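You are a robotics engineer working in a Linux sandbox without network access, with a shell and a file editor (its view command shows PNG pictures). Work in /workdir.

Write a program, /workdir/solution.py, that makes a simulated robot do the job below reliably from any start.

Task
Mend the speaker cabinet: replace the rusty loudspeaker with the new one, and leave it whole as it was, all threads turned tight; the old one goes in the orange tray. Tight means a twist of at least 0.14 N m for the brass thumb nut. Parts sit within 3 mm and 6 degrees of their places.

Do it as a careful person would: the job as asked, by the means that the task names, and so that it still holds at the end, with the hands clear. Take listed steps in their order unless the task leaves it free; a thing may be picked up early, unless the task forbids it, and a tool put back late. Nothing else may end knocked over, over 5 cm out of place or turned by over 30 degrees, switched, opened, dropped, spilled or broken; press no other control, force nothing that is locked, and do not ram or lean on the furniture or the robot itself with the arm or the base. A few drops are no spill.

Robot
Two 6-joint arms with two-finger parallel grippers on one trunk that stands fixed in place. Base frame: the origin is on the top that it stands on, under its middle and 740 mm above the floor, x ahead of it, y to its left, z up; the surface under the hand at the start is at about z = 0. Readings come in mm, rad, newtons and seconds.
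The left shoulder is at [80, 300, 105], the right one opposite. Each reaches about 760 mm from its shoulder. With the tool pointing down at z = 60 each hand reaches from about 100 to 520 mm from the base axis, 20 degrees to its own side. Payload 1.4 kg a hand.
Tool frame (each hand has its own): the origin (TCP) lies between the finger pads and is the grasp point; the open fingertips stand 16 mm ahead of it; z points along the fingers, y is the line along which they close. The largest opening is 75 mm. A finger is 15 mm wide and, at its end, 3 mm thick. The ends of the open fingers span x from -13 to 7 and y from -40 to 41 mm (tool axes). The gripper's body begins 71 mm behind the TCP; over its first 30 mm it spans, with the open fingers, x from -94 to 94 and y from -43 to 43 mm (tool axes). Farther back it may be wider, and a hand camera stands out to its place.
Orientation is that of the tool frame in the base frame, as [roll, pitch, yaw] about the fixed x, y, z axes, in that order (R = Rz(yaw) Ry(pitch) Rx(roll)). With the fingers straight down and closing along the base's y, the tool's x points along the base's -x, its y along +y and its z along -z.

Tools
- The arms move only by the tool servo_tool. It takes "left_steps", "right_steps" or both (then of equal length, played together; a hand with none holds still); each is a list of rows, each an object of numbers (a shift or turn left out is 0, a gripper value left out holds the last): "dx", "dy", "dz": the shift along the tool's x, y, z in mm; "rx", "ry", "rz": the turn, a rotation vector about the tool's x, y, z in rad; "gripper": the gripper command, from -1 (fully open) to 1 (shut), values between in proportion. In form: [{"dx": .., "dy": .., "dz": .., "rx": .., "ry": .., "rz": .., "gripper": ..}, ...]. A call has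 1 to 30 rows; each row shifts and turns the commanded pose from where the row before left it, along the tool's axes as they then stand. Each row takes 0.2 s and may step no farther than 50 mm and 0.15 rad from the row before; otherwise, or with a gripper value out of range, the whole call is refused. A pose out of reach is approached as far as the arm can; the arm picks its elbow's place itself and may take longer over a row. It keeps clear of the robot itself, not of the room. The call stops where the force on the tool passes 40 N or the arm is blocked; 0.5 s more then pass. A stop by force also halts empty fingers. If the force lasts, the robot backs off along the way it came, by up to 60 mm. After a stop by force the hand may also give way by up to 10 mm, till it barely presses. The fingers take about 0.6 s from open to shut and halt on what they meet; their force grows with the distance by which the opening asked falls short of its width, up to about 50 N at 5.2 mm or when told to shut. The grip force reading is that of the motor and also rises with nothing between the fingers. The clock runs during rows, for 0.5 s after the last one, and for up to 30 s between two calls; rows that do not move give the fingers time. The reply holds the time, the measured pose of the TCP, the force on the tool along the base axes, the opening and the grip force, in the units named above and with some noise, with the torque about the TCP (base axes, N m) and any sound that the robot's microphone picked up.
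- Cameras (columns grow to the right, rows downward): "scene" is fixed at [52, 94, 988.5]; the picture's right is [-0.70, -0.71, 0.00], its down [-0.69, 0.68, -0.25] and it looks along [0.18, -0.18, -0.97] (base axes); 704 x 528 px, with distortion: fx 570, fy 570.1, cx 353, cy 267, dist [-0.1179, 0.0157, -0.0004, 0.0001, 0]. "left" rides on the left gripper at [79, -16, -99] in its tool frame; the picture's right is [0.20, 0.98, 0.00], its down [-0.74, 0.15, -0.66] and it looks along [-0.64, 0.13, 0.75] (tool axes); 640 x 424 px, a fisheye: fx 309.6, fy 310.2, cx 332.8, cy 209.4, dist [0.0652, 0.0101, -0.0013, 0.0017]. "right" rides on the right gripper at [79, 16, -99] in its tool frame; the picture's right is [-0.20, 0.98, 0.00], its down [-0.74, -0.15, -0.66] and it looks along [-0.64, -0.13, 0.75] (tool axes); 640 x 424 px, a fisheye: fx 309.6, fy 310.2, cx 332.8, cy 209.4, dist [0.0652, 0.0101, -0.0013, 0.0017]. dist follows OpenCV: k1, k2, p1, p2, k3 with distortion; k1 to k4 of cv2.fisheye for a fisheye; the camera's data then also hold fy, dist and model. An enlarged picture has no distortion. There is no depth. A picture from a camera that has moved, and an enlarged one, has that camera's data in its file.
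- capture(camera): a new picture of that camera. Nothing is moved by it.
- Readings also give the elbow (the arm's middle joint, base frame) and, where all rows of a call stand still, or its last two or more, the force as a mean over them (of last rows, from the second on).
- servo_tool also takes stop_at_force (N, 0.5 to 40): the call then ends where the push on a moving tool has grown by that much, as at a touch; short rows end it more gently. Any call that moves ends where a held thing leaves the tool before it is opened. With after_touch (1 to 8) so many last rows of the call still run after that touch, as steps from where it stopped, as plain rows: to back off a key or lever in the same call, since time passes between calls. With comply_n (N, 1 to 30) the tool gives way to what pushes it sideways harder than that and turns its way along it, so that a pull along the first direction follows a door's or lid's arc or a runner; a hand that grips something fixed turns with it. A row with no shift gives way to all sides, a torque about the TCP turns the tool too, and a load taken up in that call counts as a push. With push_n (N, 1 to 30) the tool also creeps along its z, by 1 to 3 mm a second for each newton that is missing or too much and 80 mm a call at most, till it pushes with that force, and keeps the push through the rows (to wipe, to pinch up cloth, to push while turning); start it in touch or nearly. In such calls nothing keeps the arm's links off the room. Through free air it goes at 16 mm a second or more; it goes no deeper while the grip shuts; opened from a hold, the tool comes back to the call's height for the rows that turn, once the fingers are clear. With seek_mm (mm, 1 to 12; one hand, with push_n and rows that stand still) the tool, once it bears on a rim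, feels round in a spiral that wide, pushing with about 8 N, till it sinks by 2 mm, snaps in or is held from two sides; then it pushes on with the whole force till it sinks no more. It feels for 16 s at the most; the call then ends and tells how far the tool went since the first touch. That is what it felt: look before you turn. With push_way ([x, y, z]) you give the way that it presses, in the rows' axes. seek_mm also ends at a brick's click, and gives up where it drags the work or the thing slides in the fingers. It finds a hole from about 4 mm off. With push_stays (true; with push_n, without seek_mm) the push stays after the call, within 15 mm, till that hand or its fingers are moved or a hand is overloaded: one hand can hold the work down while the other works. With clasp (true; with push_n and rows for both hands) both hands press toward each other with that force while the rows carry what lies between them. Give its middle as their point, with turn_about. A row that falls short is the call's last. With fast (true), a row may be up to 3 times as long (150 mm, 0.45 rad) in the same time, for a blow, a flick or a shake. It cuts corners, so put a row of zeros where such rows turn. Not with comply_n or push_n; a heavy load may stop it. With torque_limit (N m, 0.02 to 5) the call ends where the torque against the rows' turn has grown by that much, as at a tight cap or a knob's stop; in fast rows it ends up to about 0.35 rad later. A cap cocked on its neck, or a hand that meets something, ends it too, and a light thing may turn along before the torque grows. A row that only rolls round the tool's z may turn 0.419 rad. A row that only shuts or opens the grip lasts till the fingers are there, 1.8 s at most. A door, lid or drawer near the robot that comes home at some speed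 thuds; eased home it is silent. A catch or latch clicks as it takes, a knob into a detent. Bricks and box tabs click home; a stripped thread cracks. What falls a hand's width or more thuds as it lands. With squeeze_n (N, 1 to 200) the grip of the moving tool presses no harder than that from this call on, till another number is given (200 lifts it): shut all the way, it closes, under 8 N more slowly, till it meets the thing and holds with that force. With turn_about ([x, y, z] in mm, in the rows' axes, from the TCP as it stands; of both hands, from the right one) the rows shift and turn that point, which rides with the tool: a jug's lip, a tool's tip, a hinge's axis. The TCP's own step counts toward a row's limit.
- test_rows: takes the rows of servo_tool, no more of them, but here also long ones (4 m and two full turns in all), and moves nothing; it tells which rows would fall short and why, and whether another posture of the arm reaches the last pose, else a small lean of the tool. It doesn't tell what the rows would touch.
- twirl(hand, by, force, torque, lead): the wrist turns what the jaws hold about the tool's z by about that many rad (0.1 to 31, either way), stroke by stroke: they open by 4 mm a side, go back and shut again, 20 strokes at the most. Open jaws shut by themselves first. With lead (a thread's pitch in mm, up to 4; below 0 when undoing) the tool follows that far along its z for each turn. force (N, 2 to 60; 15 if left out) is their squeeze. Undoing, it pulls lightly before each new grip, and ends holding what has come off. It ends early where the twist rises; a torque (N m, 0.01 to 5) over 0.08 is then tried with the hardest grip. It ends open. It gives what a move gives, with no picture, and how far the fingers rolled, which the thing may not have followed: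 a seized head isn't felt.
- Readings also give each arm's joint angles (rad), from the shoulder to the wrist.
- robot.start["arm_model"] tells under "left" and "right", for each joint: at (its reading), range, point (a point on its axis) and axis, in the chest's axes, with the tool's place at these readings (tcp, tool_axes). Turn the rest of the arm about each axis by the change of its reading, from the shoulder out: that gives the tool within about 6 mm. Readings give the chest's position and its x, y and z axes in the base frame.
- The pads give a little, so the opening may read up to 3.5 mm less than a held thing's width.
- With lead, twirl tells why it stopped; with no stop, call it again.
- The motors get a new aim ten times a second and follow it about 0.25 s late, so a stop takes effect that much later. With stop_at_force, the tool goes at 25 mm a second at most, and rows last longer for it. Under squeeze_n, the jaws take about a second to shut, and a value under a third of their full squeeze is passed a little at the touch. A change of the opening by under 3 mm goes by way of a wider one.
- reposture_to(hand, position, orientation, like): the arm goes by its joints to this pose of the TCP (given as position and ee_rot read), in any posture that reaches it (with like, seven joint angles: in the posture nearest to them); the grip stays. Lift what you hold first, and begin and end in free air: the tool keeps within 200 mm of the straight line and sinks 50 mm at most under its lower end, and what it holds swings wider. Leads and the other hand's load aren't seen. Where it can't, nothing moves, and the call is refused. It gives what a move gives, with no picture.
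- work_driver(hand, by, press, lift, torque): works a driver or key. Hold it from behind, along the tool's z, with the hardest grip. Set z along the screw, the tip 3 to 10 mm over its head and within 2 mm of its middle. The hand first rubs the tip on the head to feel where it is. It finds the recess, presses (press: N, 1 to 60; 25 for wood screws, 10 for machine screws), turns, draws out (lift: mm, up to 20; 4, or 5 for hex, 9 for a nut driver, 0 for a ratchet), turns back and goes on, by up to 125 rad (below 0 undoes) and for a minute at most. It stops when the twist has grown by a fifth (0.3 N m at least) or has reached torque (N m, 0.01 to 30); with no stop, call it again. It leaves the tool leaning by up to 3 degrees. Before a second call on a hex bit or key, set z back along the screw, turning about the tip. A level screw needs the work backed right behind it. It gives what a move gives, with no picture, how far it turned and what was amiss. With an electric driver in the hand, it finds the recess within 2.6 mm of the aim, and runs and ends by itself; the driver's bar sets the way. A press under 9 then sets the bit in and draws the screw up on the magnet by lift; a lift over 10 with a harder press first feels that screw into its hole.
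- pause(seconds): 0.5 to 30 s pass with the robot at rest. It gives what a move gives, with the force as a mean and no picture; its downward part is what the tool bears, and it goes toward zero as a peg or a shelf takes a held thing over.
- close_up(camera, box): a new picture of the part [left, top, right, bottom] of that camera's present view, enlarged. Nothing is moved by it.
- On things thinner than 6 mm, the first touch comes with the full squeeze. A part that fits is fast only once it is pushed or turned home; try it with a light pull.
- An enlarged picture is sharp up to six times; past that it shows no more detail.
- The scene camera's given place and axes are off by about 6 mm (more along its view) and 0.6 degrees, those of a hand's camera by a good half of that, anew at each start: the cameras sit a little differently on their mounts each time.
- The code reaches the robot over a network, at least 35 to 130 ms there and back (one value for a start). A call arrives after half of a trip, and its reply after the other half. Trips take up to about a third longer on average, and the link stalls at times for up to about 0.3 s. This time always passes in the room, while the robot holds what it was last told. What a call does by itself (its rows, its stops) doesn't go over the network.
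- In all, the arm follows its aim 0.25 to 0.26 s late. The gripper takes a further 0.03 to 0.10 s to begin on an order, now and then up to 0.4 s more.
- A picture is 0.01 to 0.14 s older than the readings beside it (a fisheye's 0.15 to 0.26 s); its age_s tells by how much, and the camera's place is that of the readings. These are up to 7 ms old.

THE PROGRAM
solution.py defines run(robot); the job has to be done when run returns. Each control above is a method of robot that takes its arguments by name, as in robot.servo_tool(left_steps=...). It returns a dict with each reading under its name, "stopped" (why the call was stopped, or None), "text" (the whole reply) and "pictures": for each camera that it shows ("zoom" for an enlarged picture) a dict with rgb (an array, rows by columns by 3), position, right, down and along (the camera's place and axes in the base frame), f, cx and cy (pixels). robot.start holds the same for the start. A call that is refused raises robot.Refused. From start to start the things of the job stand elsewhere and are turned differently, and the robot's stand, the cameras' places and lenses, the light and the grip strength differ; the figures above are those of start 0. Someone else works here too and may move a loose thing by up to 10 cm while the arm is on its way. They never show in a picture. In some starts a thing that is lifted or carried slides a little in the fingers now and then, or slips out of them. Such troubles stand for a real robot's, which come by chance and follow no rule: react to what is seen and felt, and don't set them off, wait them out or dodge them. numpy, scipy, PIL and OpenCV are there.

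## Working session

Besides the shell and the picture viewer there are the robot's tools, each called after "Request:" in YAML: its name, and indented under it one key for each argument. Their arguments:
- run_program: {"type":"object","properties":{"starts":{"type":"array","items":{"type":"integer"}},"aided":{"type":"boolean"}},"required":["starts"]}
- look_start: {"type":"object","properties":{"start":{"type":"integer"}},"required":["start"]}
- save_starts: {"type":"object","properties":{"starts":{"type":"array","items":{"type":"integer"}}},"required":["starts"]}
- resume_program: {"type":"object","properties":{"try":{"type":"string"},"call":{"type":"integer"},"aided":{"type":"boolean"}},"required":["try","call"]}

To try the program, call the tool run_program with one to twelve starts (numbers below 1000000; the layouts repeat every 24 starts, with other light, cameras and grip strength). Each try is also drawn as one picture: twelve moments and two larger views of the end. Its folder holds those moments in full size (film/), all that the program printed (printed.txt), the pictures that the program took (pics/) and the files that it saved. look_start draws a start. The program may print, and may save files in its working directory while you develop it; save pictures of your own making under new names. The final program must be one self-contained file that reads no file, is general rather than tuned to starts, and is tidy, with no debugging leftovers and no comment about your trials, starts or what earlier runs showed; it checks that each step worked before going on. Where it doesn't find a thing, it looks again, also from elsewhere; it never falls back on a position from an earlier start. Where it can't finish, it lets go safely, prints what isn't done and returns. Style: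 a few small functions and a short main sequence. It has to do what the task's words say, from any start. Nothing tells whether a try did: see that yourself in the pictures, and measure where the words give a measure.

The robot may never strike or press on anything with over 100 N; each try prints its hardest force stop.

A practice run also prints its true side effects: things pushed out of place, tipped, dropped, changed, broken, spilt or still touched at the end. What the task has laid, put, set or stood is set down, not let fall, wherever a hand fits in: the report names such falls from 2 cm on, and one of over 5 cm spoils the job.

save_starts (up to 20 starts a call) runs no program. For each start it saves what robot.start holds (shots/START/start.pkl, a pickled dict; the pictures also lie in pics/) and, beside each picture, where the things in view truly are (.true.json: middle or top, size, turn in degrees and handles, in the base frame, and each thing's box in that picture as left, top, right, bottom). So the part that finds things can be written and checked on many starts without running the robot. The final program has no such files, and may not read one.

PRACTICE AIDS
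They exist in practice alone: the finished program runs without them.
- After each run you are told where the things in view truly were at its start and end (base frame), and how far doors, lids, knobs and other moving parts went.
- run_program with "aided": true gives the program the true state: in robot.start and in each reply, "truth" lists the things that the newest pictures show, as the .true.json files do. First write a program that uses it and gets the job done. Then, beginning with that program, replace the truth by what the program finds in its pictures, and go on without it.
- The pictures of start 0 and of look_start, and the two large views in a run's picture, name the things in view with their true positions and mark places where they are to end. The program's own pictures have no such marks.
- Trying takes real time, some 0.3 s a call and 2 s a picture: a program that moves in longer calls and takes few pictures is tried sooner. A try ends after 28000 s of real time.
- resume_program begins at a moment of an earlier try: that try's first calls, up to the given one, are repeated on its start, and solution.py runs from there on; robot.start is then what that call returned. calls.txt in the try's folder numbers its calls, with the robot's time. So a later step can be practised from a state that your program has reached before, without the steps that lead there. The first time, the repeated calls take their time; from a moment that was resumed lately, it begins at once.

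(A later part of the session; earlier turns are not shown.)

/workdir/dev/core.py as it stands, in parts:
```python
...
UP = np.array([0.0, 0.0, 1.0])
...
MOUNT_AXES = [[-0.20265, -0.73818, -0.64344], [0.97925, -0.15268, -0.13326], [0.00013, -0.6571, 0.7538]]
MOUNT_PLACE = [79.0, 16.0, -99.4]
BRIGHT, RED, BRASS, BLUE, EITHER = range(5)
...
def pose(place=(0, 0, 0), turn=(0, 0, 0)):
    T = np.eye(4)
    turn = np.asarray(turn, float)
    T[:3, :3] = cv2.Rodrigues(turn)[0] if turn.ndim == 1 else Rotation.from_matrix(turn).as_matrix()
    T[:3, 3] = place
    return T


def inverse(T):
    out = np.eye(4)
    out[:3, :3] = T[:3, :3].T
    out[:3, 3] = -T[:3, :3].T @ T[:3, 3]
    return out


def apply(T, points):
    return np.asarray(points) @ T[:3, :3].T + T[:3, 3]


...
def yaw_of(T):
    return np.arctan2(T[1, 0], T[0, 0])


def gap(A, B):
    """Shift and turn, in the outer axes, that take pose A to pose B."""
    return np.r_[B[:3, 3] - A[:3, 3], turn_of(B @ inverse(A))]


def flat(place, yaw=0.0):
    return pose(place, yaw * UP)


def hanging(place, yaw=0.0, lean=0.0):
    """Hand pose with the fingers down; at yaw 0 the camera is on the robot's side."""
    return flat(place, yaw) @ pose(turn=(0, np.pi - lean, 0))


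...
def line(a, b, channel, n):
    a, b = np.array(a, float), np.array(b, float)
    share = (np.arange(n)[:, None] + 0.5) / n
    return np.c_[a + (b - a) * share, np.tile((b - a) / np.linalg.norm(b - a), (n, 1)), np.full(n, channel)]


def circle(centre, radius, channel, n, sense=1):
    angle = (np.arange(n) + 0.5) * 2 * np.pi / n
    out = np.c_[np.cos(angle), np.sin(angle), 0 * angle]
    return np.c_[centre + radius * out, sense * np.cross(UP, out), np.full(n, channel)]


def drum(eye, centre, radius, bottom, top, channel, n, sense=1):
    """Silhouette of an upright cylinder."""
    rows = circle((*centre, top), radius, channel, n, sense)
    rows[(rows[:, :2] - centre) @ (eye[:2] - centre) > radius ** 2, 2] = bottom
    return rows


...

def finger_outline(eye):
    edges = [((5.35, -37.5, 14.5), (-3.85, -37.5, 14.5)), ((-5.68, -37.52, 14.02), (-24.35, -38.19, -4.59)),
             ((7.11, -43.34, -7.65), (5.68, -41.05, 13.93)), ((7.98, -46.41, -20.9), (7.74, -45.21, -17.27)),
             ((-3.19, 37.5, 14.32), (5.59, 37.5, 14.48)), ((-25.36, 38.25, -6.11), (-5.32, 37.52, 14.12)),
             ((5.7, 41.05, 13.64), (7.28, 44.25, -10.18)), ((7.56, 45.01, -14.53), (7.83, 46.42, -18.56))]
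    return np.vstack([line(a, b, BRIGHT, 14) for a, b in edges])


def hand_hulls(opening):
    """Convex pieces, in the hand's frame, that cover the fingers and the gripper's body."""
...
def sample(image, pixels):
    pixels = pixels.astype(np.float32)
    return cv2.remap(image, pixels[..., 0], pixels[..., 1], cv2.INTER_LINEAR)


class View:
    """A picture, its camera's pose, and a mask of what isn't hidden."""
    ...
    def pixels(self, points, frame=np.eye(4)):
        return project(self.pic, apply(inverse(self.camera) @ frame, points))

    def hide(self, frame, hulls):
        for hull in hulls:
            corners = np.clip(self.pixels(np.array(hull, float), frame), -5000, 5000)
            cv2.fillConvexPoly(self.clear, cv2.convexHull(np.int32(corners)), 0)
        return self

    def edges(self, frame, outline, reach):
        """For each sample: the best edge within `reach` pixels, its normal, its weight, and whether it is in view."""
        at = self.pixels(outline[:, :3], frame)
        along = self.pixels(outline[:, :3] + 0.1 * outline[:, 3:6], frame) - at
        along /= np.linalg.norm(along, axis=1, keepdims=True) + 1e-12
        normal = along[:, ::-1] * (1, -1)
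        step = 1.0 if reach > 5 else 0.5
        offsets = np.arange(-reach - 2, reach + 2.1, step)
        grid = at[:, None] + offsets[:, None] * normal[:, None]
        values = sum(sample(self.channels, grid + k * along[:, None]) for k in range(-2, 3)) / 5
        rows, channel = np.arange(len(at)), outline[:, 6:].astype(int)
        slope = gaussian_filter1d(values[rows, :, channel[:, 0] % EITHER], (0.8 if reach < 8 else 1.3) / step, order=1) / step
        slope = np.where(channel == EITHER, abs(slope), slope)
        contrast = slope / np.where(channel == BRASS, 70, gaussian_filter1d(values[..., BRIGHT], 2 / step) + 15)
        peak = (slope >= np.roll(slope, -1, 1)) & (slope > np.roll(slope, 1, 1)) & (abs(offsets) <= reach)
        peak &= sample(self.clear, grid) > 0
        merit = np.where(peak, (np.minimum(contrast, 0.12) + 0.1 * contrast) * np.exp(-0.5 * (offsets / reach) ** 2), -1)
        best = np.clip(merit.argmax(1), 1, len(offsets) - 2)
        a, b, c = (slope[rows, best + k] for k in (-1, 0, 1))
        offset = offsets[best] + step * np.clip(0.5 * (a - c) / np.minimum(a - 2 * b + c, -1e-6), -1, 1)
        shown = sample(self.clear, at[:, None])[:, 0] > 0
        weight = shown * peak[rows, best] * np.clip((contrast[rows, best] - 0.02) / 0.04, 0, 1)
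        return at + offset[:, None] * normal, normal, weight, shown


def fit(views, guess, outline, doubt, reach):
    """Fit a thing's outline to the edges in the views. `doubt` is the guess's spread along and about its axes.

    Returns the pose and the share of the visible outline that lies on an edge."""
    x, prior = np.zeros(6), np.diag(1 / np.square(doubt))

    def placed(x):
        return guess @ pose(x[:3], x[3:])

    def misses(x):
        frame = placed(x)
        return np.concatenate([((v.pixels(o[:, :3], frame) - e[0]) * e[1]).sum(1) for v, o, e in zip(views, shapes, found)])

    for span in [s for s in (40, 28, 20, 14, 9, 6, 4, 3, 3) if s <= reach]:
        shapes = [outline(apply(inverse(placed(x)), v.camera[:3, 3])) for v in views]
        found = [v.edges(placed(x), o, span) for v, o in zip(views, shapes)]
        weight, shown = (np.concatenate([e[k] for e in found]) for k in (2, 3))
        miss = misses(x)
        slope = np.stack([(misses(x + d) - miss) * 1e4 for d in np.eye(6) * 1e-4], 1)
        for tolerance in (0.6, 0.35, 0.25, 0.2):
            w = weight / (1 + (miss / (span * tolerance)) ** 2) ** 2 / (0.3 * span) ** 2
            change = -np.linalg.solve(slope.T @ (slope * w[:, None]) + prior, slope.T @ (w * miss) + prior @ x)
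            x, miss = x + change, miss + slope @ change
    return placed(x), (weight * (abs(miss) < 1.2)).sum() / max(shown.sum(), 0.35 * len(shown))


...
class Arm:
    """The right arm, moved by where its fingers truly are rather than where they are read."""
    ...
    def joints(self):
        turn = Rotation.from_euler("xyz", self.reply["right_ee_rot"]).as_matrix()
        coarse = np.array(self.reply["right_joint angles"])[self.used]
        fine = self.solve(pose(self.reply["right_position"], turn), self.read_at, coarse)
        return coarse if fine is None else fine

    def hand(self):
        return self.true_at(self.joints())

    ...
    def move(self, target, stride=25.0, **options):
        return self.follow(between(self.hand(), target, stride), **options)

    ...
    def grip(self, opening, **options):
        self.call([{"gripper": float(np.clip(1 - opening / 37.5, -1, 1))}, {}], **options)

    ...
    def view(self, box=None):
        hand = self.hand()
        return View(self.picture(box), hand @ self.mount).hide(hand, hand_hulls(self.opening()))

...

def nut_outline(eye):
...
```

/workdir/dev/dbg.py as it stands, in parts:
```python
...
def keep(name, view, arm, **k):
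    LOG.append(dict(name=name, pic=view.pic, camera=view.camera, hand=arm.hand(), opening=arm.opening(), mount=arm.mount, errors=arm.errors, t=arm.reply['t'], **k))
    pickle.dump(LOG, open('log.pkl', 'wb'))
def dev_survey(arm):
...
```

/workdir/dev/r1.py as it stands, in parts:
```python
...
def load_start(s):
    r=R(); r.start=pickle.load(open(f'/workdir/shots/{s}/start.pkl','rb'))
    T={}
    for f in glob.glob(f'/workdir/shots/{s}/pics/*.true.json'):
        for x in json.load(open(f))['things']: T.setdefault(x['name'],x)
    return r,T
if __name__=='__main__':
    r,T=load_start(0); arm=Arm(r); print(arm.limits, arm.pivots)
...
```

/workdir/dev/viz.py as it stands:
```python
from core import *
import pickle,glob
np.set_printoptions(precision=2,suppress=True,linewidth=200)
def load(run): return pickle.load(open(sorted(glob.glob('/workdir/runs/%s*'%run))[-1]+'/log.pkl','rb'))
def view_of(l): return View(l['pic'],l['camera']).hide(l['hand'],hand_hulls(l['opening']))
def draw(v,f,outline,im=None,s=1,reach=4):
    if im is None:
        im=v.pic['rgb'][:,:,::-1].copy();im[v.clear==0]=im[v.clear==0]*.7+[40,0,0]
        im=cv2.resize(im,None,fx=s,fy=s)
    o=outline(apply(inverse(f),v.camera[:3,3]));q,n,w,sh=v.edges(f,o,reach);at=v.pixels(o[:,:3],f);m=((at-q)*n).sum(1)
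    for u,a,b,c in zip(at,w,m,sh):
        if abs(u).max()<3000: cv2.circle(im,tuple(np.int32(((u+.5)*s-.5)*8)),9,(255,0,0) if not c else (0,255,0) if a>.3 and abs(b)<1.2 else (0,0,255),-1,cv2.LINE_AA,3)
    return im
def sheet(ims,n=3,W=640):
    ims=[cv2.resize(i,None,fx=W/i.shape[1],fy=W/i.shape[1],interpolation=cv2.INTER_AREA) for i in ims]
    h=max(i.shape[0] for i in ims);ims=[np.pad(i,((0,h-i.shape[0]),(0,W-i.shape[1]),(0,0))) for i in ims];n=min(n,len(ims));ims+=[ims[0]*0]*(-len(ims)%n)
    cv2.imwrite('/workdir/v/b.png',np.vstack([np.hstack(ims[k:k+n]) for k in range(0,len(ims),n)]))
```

```bash
cd /workdir/dev; python3 - <<'E'
s=open('core.py').read()
i=s.index("\n\ndef nut_outline"); s=s[:i]+"\n"
new='''def nut_outline(eye):
    top = circle((0, 0, 13), 10.87, EITHER, 48)
    return np.vstack([drum(eye, (0, 0), 10.87, 3.75, 13, BRASS, 96), top[top[:, :2] @ eye[:2] > 350], circle((0, 0, 13), 2.8, EITHER, 24)])


def bar_outline(eye):
    parts = [circle((x, 0, 9), 4, EITHER, 20) for x in (-60, 60)]
    corners = np.array([(-68, -10), (68, -10), (71, -7), (71, 7), (68, 10), (-68, 10), (-71, 7), (-71, -7)])
    for a, b, n in zip(corners, np.roll(corners, -1, 0), (40, 2, 10, 2) * 2):
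        z = 0 if (eye[:2] - a) @ (b - a)[::-1].dot(np.diag((1, -1))) > 0 else 9
        parts.append(line((*a, z), (*b, z), BRASS, n))
    return np.vstack(parts)


def speaker_outline(eye, disc=EITHER):
    flange = drum(eye, (0, 0), 46, 0, 2.5, EITHER, 96)
    magnet = drum(eye, (0, 0), 21.8, 21, 36.3, EITHER, 40)
    passing = flange[:, :2] + (eye[:2] - flange[:, :2]) * 36 / max(eye[2], 60)
    return np.vstack([circle((0, 0, 38), 17, disc, 48), magnet[magnet[:, 2] > 30], flange[np.hypot(*passing.T) > 24]])


def new_speaker_outline(eye):
    return speaker_outline(eye, BLUE)


def tray_outline(eye):
    parts = []
    for out, far, half in (((1, 0, 0), 64, 70), ((0, 1, 0), 80, 54), ((-1, 0, 0), 64, 70), ((0, -1, 0), 80, 54)):
        out = np.array(out, float)
        mid = far * out + 24 * UP if eye @ out < far + 0.15 * eye[2] else (far - 4) * out
        parts.append(line(mid - np.cross(UP, out) * half, mid + np.cross(UP, out) * half, RED, half // 2))
    return np.vstack(parts)


def finger_outline'''
s=s.replace("def finger_outline",new,1)
new='''    def candidates(self, outline, centre, span, yaws, cell):
        """Poses within `span` of a place, level with it, whose outlines match the picture best."""
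        frames = [flat(centre, yaw) for yaw in yaws]
        shapes = [outline(apply(inverse(frame), self.camera[:3, 3])) for frame in frames]
        n = int(span / cell)
        rim = int(np.hypot(*shapes[0][:, :2].T).max() / cell) + 2
        ticks = np.arange(-n - rim, n + rim + 1) * cell
        plane = np.dstack([*np.meshgrid(ticks, ticks, indexing="ij"), np.zeros((len(ticks),) * 2)]) + centre
        layers, scores = {}, []

        def layer(level, channel):
            if (level, channel) not in layers:
                at = self.pixels(plane + level * UP)
                image, shown = cv2.GaussianBlur(sample(self.channels, at), (0, 0), 1), cv2.erode(sample(self.clear, at), None)
                scale = 0.06 * (70 if channel == BRASS else image[..., BRIGHT] + 15)
                layers[level, channel] = [g * shown / scale for g in np.gradient(image[..., channel % EITHER])] + [shown]
            return layers[level, channel]

        for frame, shape in zip(frames, shapes):
            shape = shape[::len(shape) // 70 + 1]
            total, count = np.zeros((2, 2 * n + 1, 2 * n + 1), np.float32)
            for point, along, channel in zip(shape[:, :3] @ frame[:3, :3].T, shape[:, 3:6] @ frame[:3, :3].T, shape[:, 6]):
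                (i, j), (tx, ty) = np.int32(np.round(point[:2] / cell)) + rim, map(float, along[:2])
                gx, gy, shown = (part[i:i + 2 * n + 1, j:j + 2 * n + 1] for part in layer(round(point[2] / 2) * 2, int(channel)))
                across = gy * tx - gx * ty
                total += np.clip((abs(across) if channel == EITHER else across) - 1.5 * abs(gx * tx + gy * ty), 0, 1)
                count += shown
            scores.append(total / np.maximum(count, 0.6 * len(shape)))
        best, turn, found = np.max(scores, 0), np.argmax(scores, 0), []
        for _ in range(4):
            i, j = np.unravel_index(best.argmax(), best.shape)
            found.append((flat(plane[i + rim, j + rim], yaws[turn[i, j]]), best[i, j]))
            best[max(i - 5, 0):i + 6, max(j - 5, 0):j + 6] = 0
        return found


def fit('''
s=s.replace("\n\ndef fit(","\n"+new,1).replace("weight, shown\n\n\n    def cand","weight, shown\n\n    def cand")
open('core.py','w').write(s)
E
cat ../runs/015_start2/pics/003_right.json; ls ../runs/015_start2/pics | tr '\n' ' '
cat > data.py <<'E'
from viz import *
from r1 import load_start
import json,os
def pics_of(d):
    out=[]
    for f in sorted(glob.glob(d+'/pics/*.png')):
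        j=json.load(open(f[:-4]+'.json')); p={k:(np.array(v) if isinstance(v,list) else v) for k,v in j.items()}
        p['rgb']=cv2.imread(f)[:,:,::-1].copy(); p['name']=os.path.basename(f)[:-4]; out.append(p)
    return out
def cam_of(p): return pose(p['position'],np.c_[p['right'],p['down'],p['along']])
E
```

```text
{"position": [174.1, -281.0, 252.3], "right": [0.5625, 0.8263, 0.0264], "down": [0.556, -0.4017, 0.7276], "along": [0.6119, -0.3947, -0.6855], "f": 309.6, "cx": 332.8, "cy": 209.4, "fy": 310.2, "dist": [0.0652, 0.0101, -0.0013, 0.0017], "model": "fisheye", "age_s": 0.232}000_left.json 000_left.png 000_right.json 000_right.png 000_scene.json 000_scene.png 003_right.json 003_right.png 004_zoom.json 004_zoom.png 005_scene.json 005_scene.png 008_right.json 008_right.png 009_zoom.json 009_zoom.png 010_scene.json 010_scene.png 013_right.json 013_right.png 014_zoom.json 014_zoom.png 015_scene.json 015_scene.png 018_right.json 018_right.png 022_right.json 022_right.png 025_right.json 025_right.png 029_right.json 029_right.png 033_right.json 033_right.png 036_right.json 036_right.png 
```

```bash
cd /workdir/dev; cat > s1.py <<'E'
from data import *
import time
M=pose(MOUNT_PLACE,MOUNT_AXES)
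for d in sorted(glob.glob('/workdir/runs/015*')):
    s=int(d.split('start')[-1]); r,T=load_start(s); c=T['speaker cabinet']; cab=flat((*c['centre'][:2],0),np.radians(c['yaw']))
    P=pics_of(d); out=[]
    for p in [p for p in P if 'right' in p['name']][1:4]+[p for p in P if 'scene' in p['name']][1:4]:
        v=View(p,cam_of(p)); t=time.time()
        if 'right' in p['name']: v.hide(v.camera@inverse(M),hand_hulls(75))
        C=v.candidates(cabinet_outline,np.array((310,-250,0.)),240,np.arange(0,6.28,.075),4)
        t1=time.time()-t
        F=[fit([v],f,cabinet_outline,[15,15,15,.06,.06,.08] if 'right' in p['name'] else [10,10,8,.01,.01,.08],20 if 'right' in p['name'] else 6) for f,_ in C]
        k=int(np.argmax([f[1] for f in F])); e=gap(cab,F[k][0])
        out.append(f"{k} {C[k][1]:.2f}/{F[k][1]:.2f} {np.hypot(*e[:2]):3.0f} {np.degrees(e[5]):4.0f}")
    print(s,' | '.join(out),round(t1,1),round(time.time()-t,1))
E
python3 s1.py
```

```text
1 0 0.71/0.76   6  175 | 0 0.74/0.74  14  175 | 0 0.73/0.79   6   -5 | 0 0.75/0.82  12   -1 | 2 0.40/0.49   9   -0 | 0 0.50/0.59  11   -1 0.3 0.3
15 0 0.57/0.72  19 -177 | 0 0.81/0.83   2    3 | 3 0.47/0.71   8 -178 | 0 0.81/0.91  14   -1 | 0 0.80/0.91  14   -1 | 0 0.81/0.91  14   -1 0.3 0.3
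16 0 0.35/0.36 349    6 | 0 0.69/0.66  11 -180 | 0 0.54/0.70  13  178 | 0 0.83/0.94   7   -0 | 0 0.81/0.93   7   -0 | 0 0.82/0.82   7  180 0.3 0.3
18 0 0.78/0.82   8    2 | 0 0.70/0.77   5    2 | 0 0.61/0.77   6    1 | 0 0.79/0.89   3   -0 | 0 0.76/0.86   3   -1 | 0 0.75/0.85   3   -0 0.3 0.3
19 0 0.83/0.88   6    1 | 0 0.77/0.57   9 -179 | 0 0.80/0.84   3    0 | 0 0.61/0.66  16  180 | 0 0.63/0.64  16  179 | 0 0.57/0.64  16  180 0.3 0.3
2 0 0.81/0.90  10   -3 | 0 0.75/0.88  17   -3 | 0 0.68/0.81  14   -2 | 0 0.76/0.80  14 -180 | 0 0.62/0.66  14 -180 | 0 0.73/0.78  14 -180 0.3 0.3
4 0 0.66/0.69  15    4 | 0 0.59/0.67  20    6 | 0 0.56/0.69   7 -176 | 0 0.80/0.84   3    0 | 0 0.80/0.85   3    0 | 0 0.80/0.84   3    0 0.3 0.3
5 1 0.47/0.85  14    0 | 0 0.59/0.79  19   -0 | 0 0.55/0.80  17    0 | 0 0.50/0.55  14 -180 | 0 0.78/0.77  12 -180 | 0 0.72/0.85  13    0 0.3 0.3
7 0 0.79/0.88  10   -0 | 0 0.74/0.86  10    0 | 0 0.73/0.84   9   -0 | 0 0.70/0.79   6 -180 | 0 0.71/0.77   6 -180 | 0 0.70/0.81   6    0 0.3 0.3
8 0 0.65/0.80  26  176 | 0 0.77/0.85  11   -3 | 0 0.61/0.74  15  176 | 0 0.74/0.68  40  180 | 0 0.48/0.46  23 -180 | 0 0.65/0.65  24   -1 0.3 0.3
```

```bash
cd /workdir/dev; cat > s2.py <<'E'
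from data import *
import time
A=load('010');B=load('012');C=load('014')
ims=[]
def test(l,outline,true,yaws,cell,z=0,span=130,doubt=[5,5,1.5,.01,.01,.05],reach=6,show=True):
    v=view_of(l); t=time.time()
    Cs=v.candidates(outline,np.array((true[0]+30,true[1]-40,z)),span,yaws,cell)
    F=[fit([v],f,outline,doubt,reach) for f,_ in Cs]
    print(l['name'],outline.__name__,' | '.join(f"{c[1]:.2f}/{f[1]:.2f} {f[0][:3,3]-(*true,z)} {np.degrees(yaw_of(f[0])):.0f}" for c,f in zip(Cs,F)),round(time.time()-t,1))
    k=int(np.argmax([f[1] for f in F]))
    if show: ims.append(draw(v,F[k][0],outline))
for i in (2,3,4,5): test(A[i],nut_outline,(128,-68),[0],1.5,show=i in(5,),reach=6 if i!=3 else 14)
for i in (-4,-3,-2): test(A[i],nut_outline,(132,-130),[0],1.5,show=False)
for i in (16,17,18,19): test(B[i],bar_outline,(369,-154),np.arange(0,3.14,.06),2,show=i==17)
for i in (13,15): test(C[i],bar_outline,(369,-154),np.arange(0,3.14,.06),2,show=False)
for i in (13,15,16,17,19): test(C[i],new_speaker_outline,(246,-392),[0],2.5,show=i in (16,19),reach=6 if i!=16 else 14)
for i in (11,12,13): test(C[i],speaker_outline,(274,90),[0],2.5,4,show=i==12)
for i in (19,21,24): test(B[i],speaker_outline,(247,-111),[0],2.5,12,show=i==24)
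for i in (9,10,12,13): test(C[i],tray_outline,(285,97),np.arange(0,3.14,.08),4,reach=14,show=i in(9,10,13))
sheet(ims,3,600)
E
python3 s2.py
```

```text
down nut_outline 0.90/0.79 [ 0.37 -0.89  2.07] -0 | 0.33/0.36 [138.01 -77.04  -0.01] 0 | 0.32/0.38 [105.58 -60.81  -0.06] 0 | 0.31/0.18 [ 52.88 -40.74  -0.2 ] -0 0.1
downz nut_outline 0.89/0.79 [1.7  0.06 0.68] 0 | 0.32/0.12 [52.28 10.86 -0.31] -0 | 0.29/0.05 [-6.    0.84 -0.25] 0 | 0.26/0.07 [51.42 18.26 -0.01] -0 0.1
up nut_outline 0.96/0.91 [ 2.09 -0.78  0.66] -0 | 0.38/0.34 [52.29  2.25 -0.09] 0 | 0.36/0.32 [141.69 -76.77  -0.17] -0 | 0.32/0.31 [  75.87 -160.45    0.18] -0 0.0
up2 nut_outline 1.00/0.80 [ 2.12 -0.83  0.74] -0 | 0.34/0.47 [49.45 50.97 -0.03] 0 | 0.33/0.46 [151.8  -53.43   0.14] -0 | 0.33/0.29 [130.83 -79.32   0.34] -0 0.1
up nut_outline 0.92/0.91 [ 0.13 -0.1   1.01] -0 | 0.85/0.99 [-3.76 61.65  0.42] -0 | 0.36/0.29 [ 56.06 -82.38  -0.28] 0 | 0.35/0.25 [118.65  61.9   -0.29] -0 0.0
up2 nut_outline 1.00/0.79 [ 1.48 -0.53  0.35] -0 | 0.89/0.95 [-2.73 60.78  0.57] -0 | 0.35/0.38 [ 57.16 -84.3    0.02] -0 | 0.33/0.44 [146.58  30.4   -0.02] -0 0.0
cab nut_outline 0.99/0.99 [ 0.23 -0.85 -0.83] 0 | 0.95/0.99 [-3.73 61.56 -2.24] 0 | 0.37/0.23 [142.56  49.37   0.06] -0 | 0.36/0.30 [87.05 41.79  0.02] -0 0.0
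down bar_outline 0.94/0.72 [ 1.23 -1.24  1.06] 90 | 0.71/0.51 [  1.33 -16.05   2.39] 90 | 0.66/0.50 [  1.23 -27.3    3.03] 90 | 0.64/0.46 [ 0.81 21.74  3.03] 90 0.2
up bar_outline 0.93/0.57 [ 0.62 -0.22  1.57] 90 | 0.70/0.44 [  0.33 -13.53   3.82] 90 | 0.68/0.45 [  0.19 -31.09   2.45] 91 | 0.63/0.46 [  0.36 -39.76   2.66] 91 0.2
up2 bar_outline 0.90/0.53 [-0.26 -0.93  0.28] 90 | 0.69/0.44 [  1.89 -17.25  -0.04] 90 | 0.67/0.41 [ -0.16 -34.29   0.8 ] 91 | 0.59/0.39 [  0.12 -47.46   0.79] 91 0.2
rusty bar_outline 0.99/0.85 [ 0.39  1.41 -0.35] 91 | 0.68/0.45 [-36.22  33.39  -0.51] 93 | 0.65/0.28 [-92.73 -67.62  -0.19] 6 | 0.63/0.65 [ 0.2  15.63 -0.33] 91 0.2
empty bar_outline 0.99/0.86 [0.54 0.26 0.13] 90 | 0.79/0.38 [-35.35  42.46  -0.41] 93 | 0.75/0.36 [-34.9   27.21  -0.29] 93 | 0.68/0.37 [-36.22  55.35  -0.2 ] 93 0.2
new bar_outline 0.78/0.73 [1.19 0.6  0.18] 91 | 0.76/0.80 [-34.86  77.66  -0.53] 94 | 0.64/0.68 [-33.16  50.8   -0.51] 94 | 0.63/0.64 [-34.13  64.42  -0.4 ] 94 0.2
empty new_speaker_outline 0.64/0.70 [ 4.04 60.92  0.47] -0 | 0.24/0.27 [11.97 57.35 -1.17] 0 | 0.22/0.22 [-23.39  88.47  -0.16] 0 | 0.18/0.17 [-50.19  18.16   0.21] 0 0.0
new new_speaker_outline 0.76/0.92 [ 5.84 60.61  0.55] -0 | 0.31/0.17 [-42.11  53.57  -0.21] -0 | 0.29/0.11 [-52.97  -8.26   0.2 ] -0 | 0.26/0.19 [-41.53  71.19   0.16] 0 0.0
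newz new_speaker_outline 0.81/0.16 [ 7.46 65.45 -1.71] 0 | 0.33/0.08 [-35.45  62.8    0.08] 0 | 0.28/0.15 [-36.19  48.78  -0.57] -0 | 0.27/0.06 [53.42 -5.8   0.46] -0 0.1
new new_speaker_outline 0.77/0.96 [ 4.68 23.22  0.59] 0 | 0.37/0.15 [28.97 -9.23  0.7 ] -0 | 0.36/0.12 [58.5  -6.65 -0.36] 0 | 0.35/0.10 [52.56  9.34 -0.14] -0 0.0
new new_speaker_outline 0.82/0.67 [ 4.79 -2.83  0.43] 0 | 0.39/0.25 [ 53.52 -20.8   -0.78] -0 | 0.31/0.09 [-44.31  -7.24   0.08] -0 | 0.31/0.11 [-35.5   16.45   0.16] 0 0.0
down speaker_outline 0.79/0.76 [0.97 0.65 1.89] -0 | 0.50/0.26 [22.84 56.03 -0.17] -0 | 0.49/0.14 [   9.06 -110.94   -0.82] 0 | 0.45/0.19 [-25.74 -37.23   0.95] 0 0.0
up speaker_outline 0.69/0.76 [1.   0.21 2.73] -0 | 0.48/0.20 [35.29 19.21  0.09] -0 | 0.46/0.13 [-13.97 -36.98  -0.02] 0 | 0.46/0.17 [-47.91  19.14  -0.4 ] 0 0.0
empty speaker_outline 0.82/0.84 [0.62 0.61 0.01] 0 | 0.46/0.17 [ -64.98 -139.75    0.39] 0 | 0.42/0.29 [-29.65 -15.2    0.17] -0 | 0.42/0.24 [  -6.71 -102.64   -0.26] 0 0.0
rusty speaker_outline 0.68/0.55 [-1.77  1.    1.22] 0 | 0.57/0.12 [-39.56 -56.    -0.39] -0 | 0.48/0.26 [ 17.75 -20.2   -0.24] -0 | 0.47/0.31 [ 40.16 -68.29  -0.11] -0 0.0
cab speaker_outline 0.68/0.47 [-1.74 -0.3   1.36] -0 | 0.57/0.14 [-39.13 -55.86  -0.2 ] -0 | 0.48/0.14 [-46.4   50.98   0.91] 0 | 0.48/0.18 [-4.01 60.83  0.52] -0 0.0
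cab speaker_outline 0.64/0.22 [-7.23  0.05  0.13] -0 | 0.59/0.14 [-41.6  -50.84   0.76] 0 | 0.51/0.15 [-44.33  50.77   0.32] -0 | 0.50/0.22 [-10.76  51.86   2.1 ] 0 0.0
tray tray_outline 0.75/0.65 [ 2.43 -0.24 -1.11] 90 | 0.46/0.22 [-14.98  13.58   0.49] 6 | 0.44/0.37 [18.19 15.96 -0.8 ] -180 | 0.43/0.20 [-33.02 -14.25   0.4 ] 28 0.1
above tray_outline 0.98/1.00 [ 0.32 -0.19  2.75] 90 | 0.57/0.51 [24.25  0.03  2.33] 90 | 0.56/0.27 [-25.77  15.96  -0.2 ] -180 | 0.52/0.63 [-15.74 -12.95   0.81] -180 0.1
up tray_outline 0.99/1.00 [ 0.4  -0.69  3.36] 90 | 0.59/0.58 [-29.21  -0.48   3.03] 90 | 0.52/0.54 [23.51 -0.51  2.97] 90 | 0.49/0.48 [  0.63 -27.38   2.36] 90 0.1
empty tray_outline 1.00/0.97 [-1.63 -1.92  1.66] 90 | 0.65/0.60 [16.48 26.93 -0.07] 180 | 0.64/0.61 [-17.45  27.1    0.28] -0 | 0.61/0.61 [ -39.54 -163.55   -0.07] 93 0.1
```

View /workdir/v/b.png

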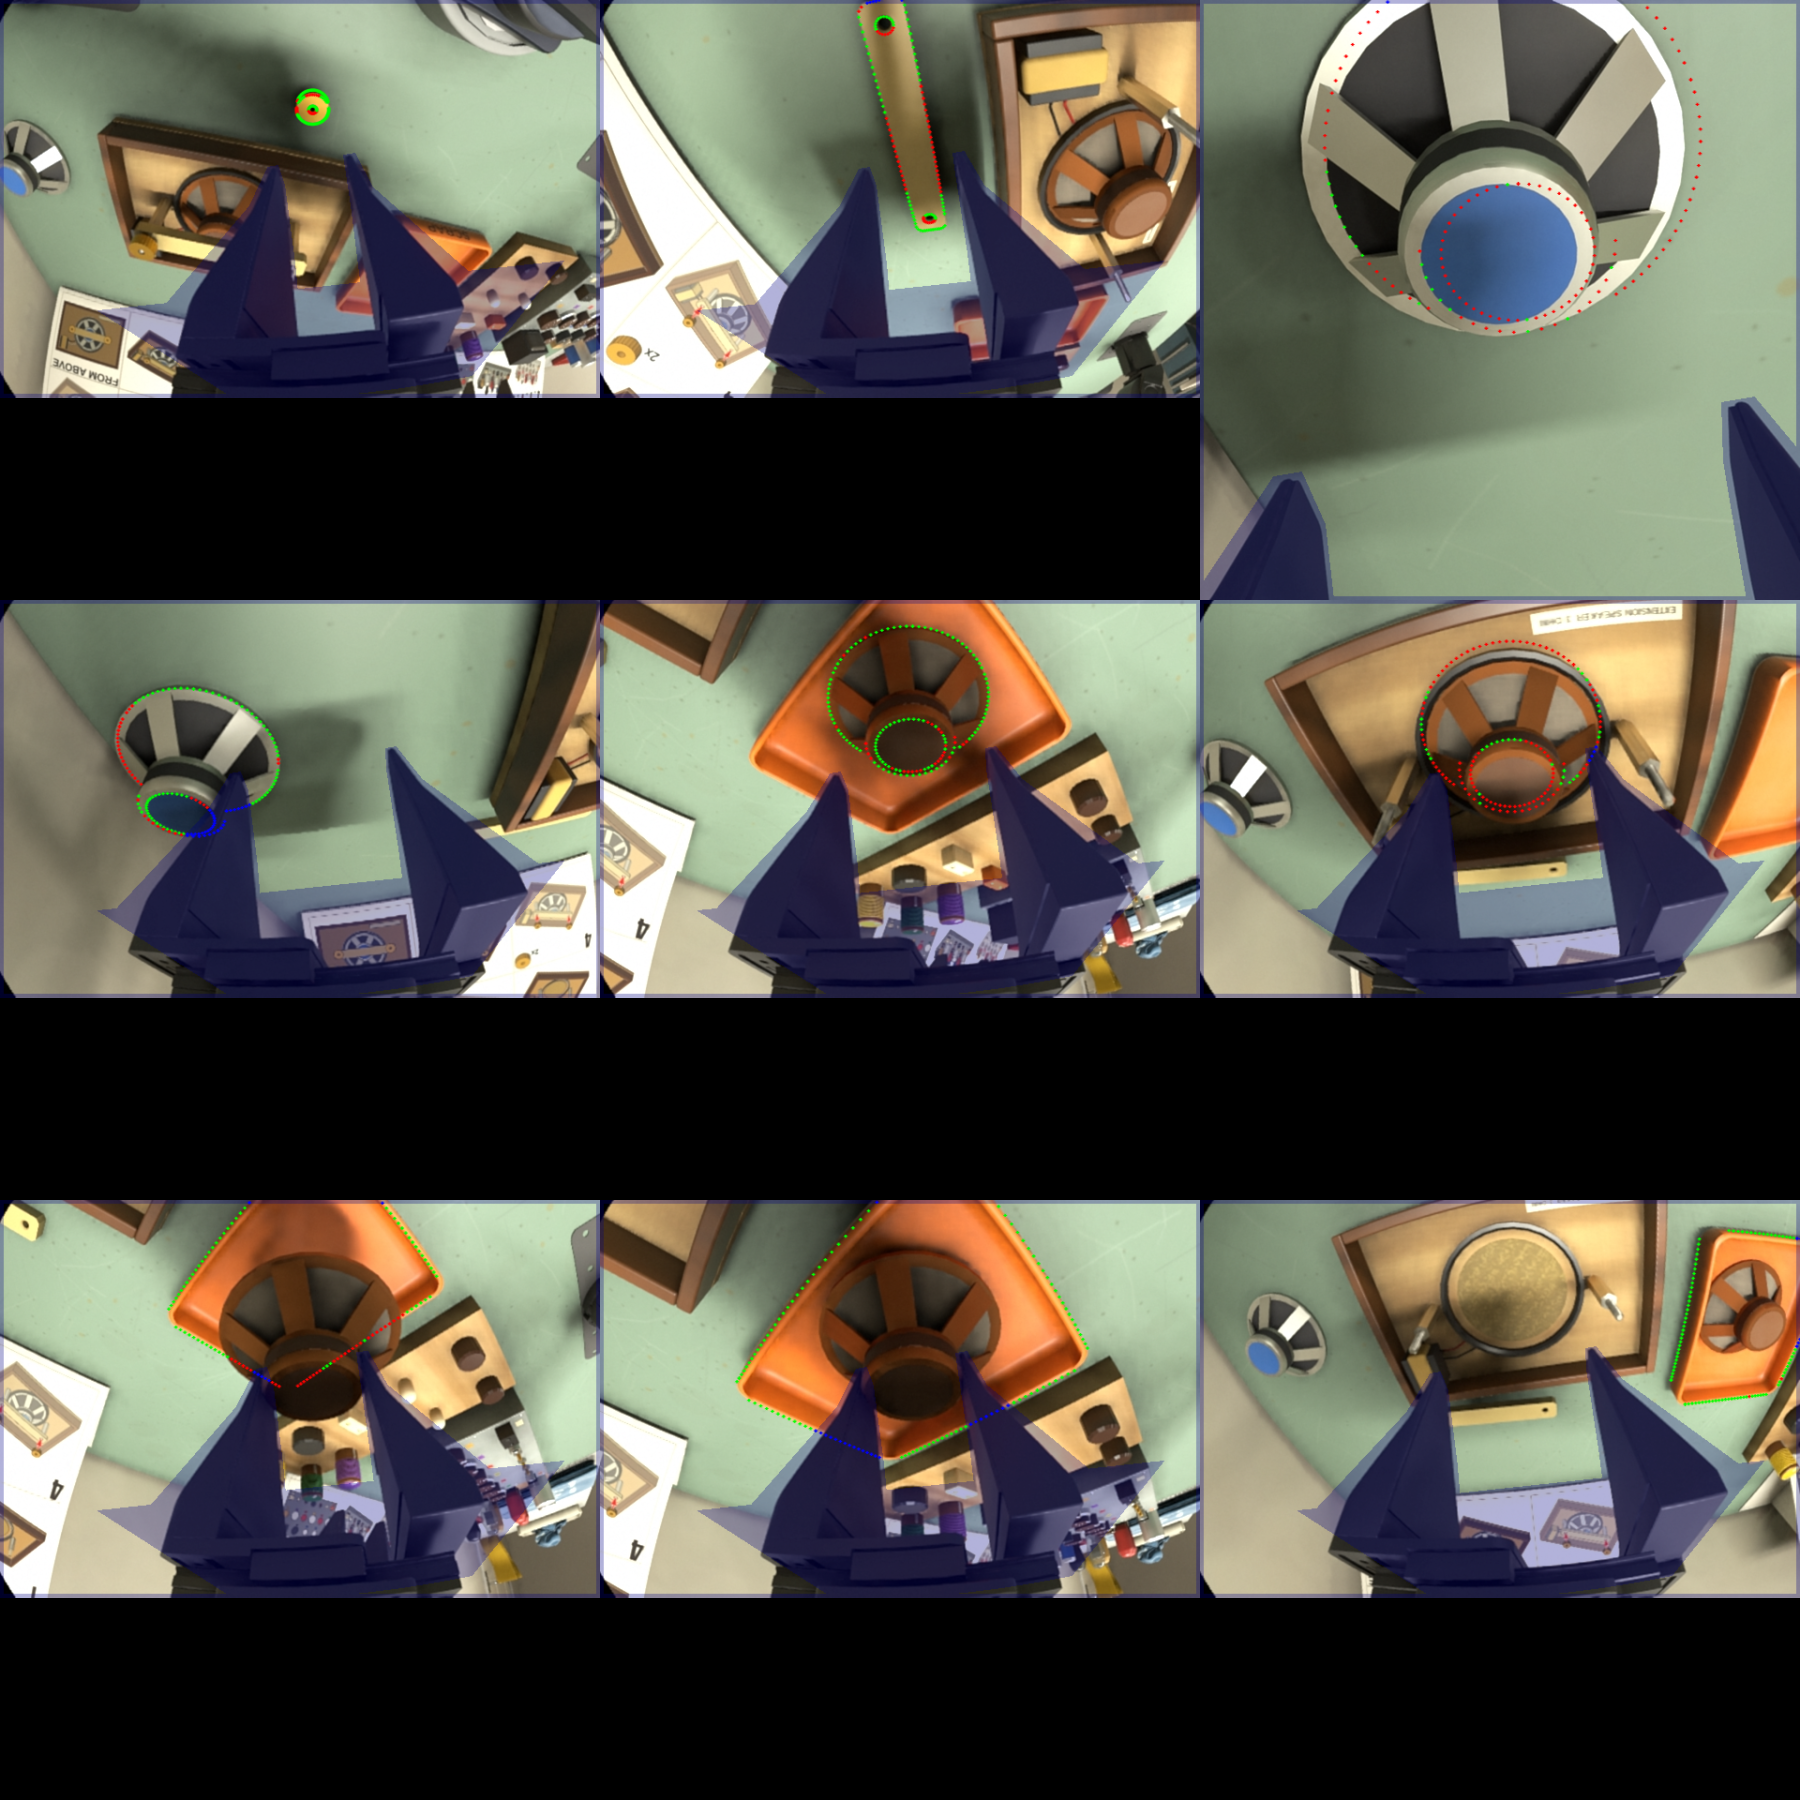

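```bash
cd /workdir/dev; cat > m2.py <<'E'
from data import *
def top(v,z=0,res=1.,x=(-40,560),y=(-760,240)):
    xs=np.arange(x[1],x[0],-1/res); ys=np.arange(y[1],y[0],-1/res)
    g=np.dstack([*np.meshgrid(xs,ys,indexing='ij'),np.full((len(xs),len(ys)),z)])
    at=v.pixels(g); im=sample(v.pic['rgb'],at)[:,:,::-1].copy(); im[sample(v.clear,at)==0]=0
    for k in range(-800,600,50):
        j=int((y[1]-k)*res); i=int((x[1]-k)*res)
        cv2.line(im,(j,0),(j,8),(0,255,255)); cv2.putText(im,str(k),(j-12,20),0,.35,(0,255,255)); cv2.line(im,(0,i),(8,i),(0,255,255)); cv2.putText(im,str(k),(10,i+4),0,.35,(0,255,255))
    return im
if __name__=='__main__':
    C=load('014'); P=pics_of('/workdir/runs/014_start3'); sc=[p for p in P if 'scene' in p['name']]
    print([p['name'] for p in sc])
    v=View(sc[-2],cam_of(sc[-2]))
    sheet([top(view_of(C[17]),0,2,(100,400),(-550,-150)),top(v,0),top(v,120,2,(50,400),(-550,-50)),top(View(sc[-1],cam_of(sc[-1])),190,2,(50,400),(-350,150))],2,900)
E
python3 m2.py
```

```text
['454_scene', '474_scene', '503_scene']
```

View /workdir/v/b.png

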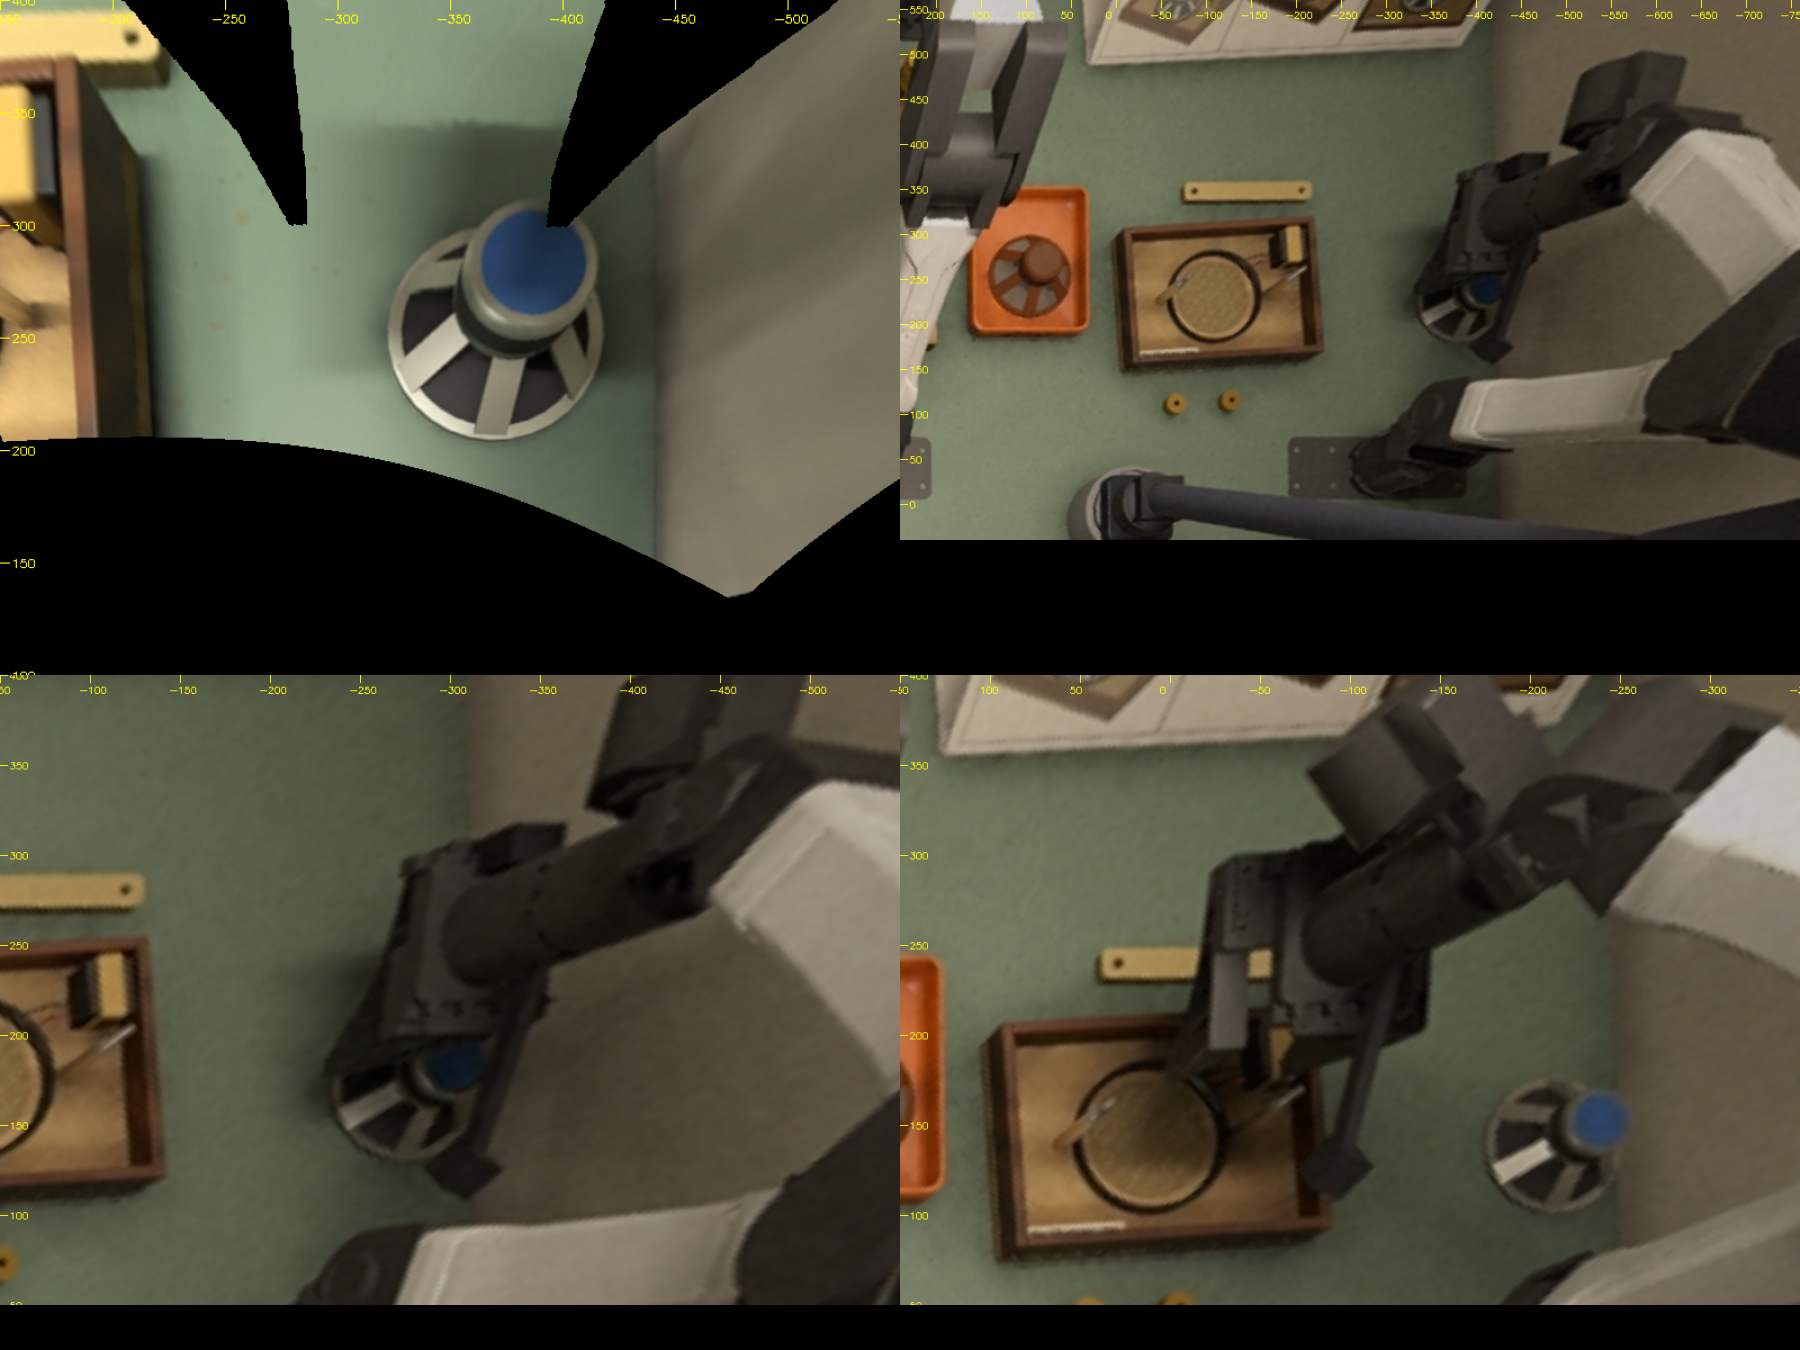

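```bash
cd /workdir/dev; cat > e7.py <<'E'
def run(robot):
    arm = Arm(robot)
    cab = dev_survey(arm)
    arm.move(hanging((200, -520, 125), -.3)); v = arm.view(); keep('edge', v, arm, cab=cab)
    for x, yaw, lean, op, y0 in [(380, 0, .2, 56, -540), (380, 0, .2, 0, -540), (330, -1.57, 0, 56, -500), (330, .9, 0, 56, -500), (150, 0, 0, 56, -510), (150, .5, 0, 56, -510), (150, -1.3, .3, 56, -520), (150, -1.3, .55, 56, -540)]:
        arm.move(hanging((x, -490, 110), 0, .1)); arm.grip(op); arm.move(hanging((x, y0, 100), yaw, lean))
        arm.move(hanging((x, -680, 100), yaw, lean), 6, stop_at_force=9)
        h = arm.hand(); q = arm.joints(); print(x, yaw, lean, op, h[:3, 3], arm.reply['right_force'], arm.reply['stopped'][:60] if arm.reply['stopped'] else None)
        keep('touch', arm.view(), arm, q=q); robot.capture(camera='scene')
        arm.move(pose((0, 30, 0)) @ h)
E
./mk core.py dbg.py e7.py
```

```text
(no output)
```

Request:
run_program:
  starts: [22]
  aided: true

```text
start 22: the program crashed; ended at 29 s after 25 calls; force stops 0; side effects: none; picture: runs/016_start22/film.png
truly, at the start (base frame, mm): speaker cabinet middle [265.0, -356.0, 36.0], turned -103.0 degrees; new loudspeaker middle [176.0, -551.0, 19.0], turned -16.0 degrees; clamp bar middle [265.0, -356.0, 53.0], turned -103.0 degrees; brass thumb nut middle [278.0, -297.0, 64.0], turned -103.0 degrees; brass thumb nut middle [251.0, -414.0, 64.0], turned -103.0 degrees; rusty loudspeaker middle [265.0, -356.0, 30.0], turned -103.0 degrees; orange tray top [285.0, -103.0, 4.0], turned -90.0 degrees; valve radio chassis middle [300.0, 320.0, 44.0], turned -90.0 degrees; loudspeaker leaflet middle [532.0, -248.0, 133.0], turned -97.0 degrees; purple coil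 middle [412.0, 100.0, 36.0], turned -80.0 degrees; fuse plug middle [348.0, 100.0, 23.0], turned -90.0 degrees; green coil middle [476.0, 100.0, 36.0], turned -65.0 degrees; valve chassis leaflet middle [634.0, 320.0, 133.0], turned -90.0 degrees; dial bulb middle [284.0, 100.0, 27.0], turned -90.0 degrees; orange tray middle [285.0, -103.0, 13.0], turned -90.0 degrees; coil block middle [350.0, 65.0, 10.0], turned -90.0 degrees
truly, at the end (base frame, mm): speaker cabinet middle [265.0, -356.0, 36.0], turned -103.0 degrees; new loudspeaker middle [176.0, -551.0, 19.0], turned -16.0 degrees; clamp bar middle [265.0, -356.0, 53.0], turned -103.0 degrees; brass thumb nut middle [278.0, -297.0, 64.0], turned -103.0 degrees; brass thumb nut middle [251.0, -414.0, 64.0], turned -103.0 degrees; rusty loudspeaker middle [265.0, -356.0, 30.0], turned -103.0 degrees; orange tray top [285.0, -103.0, 4.0], turned -90.0 degrees; valve radio chassis middle [300.0, 320.0, 44.0], turned -90.0 degrees; purple coil middle [412.0, 100.0, 36.0], turned -80.0 degrees; fuse plug middle [348.0, 100.0, 23.0], turned -90.0 degrees; green coil middle [476.0, 100.0, 36.0], turned -65.0 degrees; valve chassis leaflet middle [634.0, 320.0, 133.0], turned -90.0 degrees; dial bulb middle [284.0, 100.0, 27.0], turned -90.0 degrees; coil block middle [350.0, 65.0, 10.0], turned -90.0 degrees; brown fluted knob middle [220.0, 100.0, 30.0], turned -90.0 degrees; black fluted knob middle [412.0, 30.0, 30.0], turned -90.0 degrees
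mount [ 0.45 -1.84  2.74] [ 0.27 -0.14  0.08] 0.8727645874023438 0.9155744916937324
0.89 0.89 0.83 0.9 0.93 0.87 errors [-0.   -0.24 -0.57  4.61 -1.4  -4.17] [16.88 -1.35 -9.8 ] [-0.32 -0.13 -0.45] [ 265.19 -359.03] [0.34 0.29 0.27 0.09 0.07 0.18]
Traceback (most recent call last):
  File "solution.py", line 511, in run
    arm.move(hanging((x, -680, 100), yaw, lean), 6, stop_at_force=9)
    ~~~~~~~~^^^^^^^^^^^^^^^^^^^^^^^^^^^^^^^^^^^^^^^^^^^^^^^^^^^^^^^^
  File "solution.py", line 394, in move
    return self.follow(between(self.hand(), target, stride), **options)
           ~~~~~~~~~~~^^^^^^^^^^^^^^^^^^^^^^^^^^^^^^^^^^^^^^^^^^^^^^^^^
  File "solution.py", line 384, in follow
    raise Trouble("a pose is out of reach")
<run_path>.Trouble: a pose is out of reach
```

```bash
cd /workdir/dev; sed -i 's/(380, 0, .2, 56, -540), (380, 0, .2, 0, -540), (330, -1.57, 0, 56, -500), (330, .9, 0, 56, -500)/(300, 0, .2, 56, -540), (300, 0, .2, 0, -540), (230, -1.57, 0, 56, -500), (250, .8, 0, 56, -500)/; s/(x, -680, 100), yaw, lean), 6/(x, -640, 90), yaw, lean), 6/; s/(x, y0, 100)/(x, y0, 90)/' e7.py; ./mk core.py dbg.py e7.py
```

```text
(no output)
```

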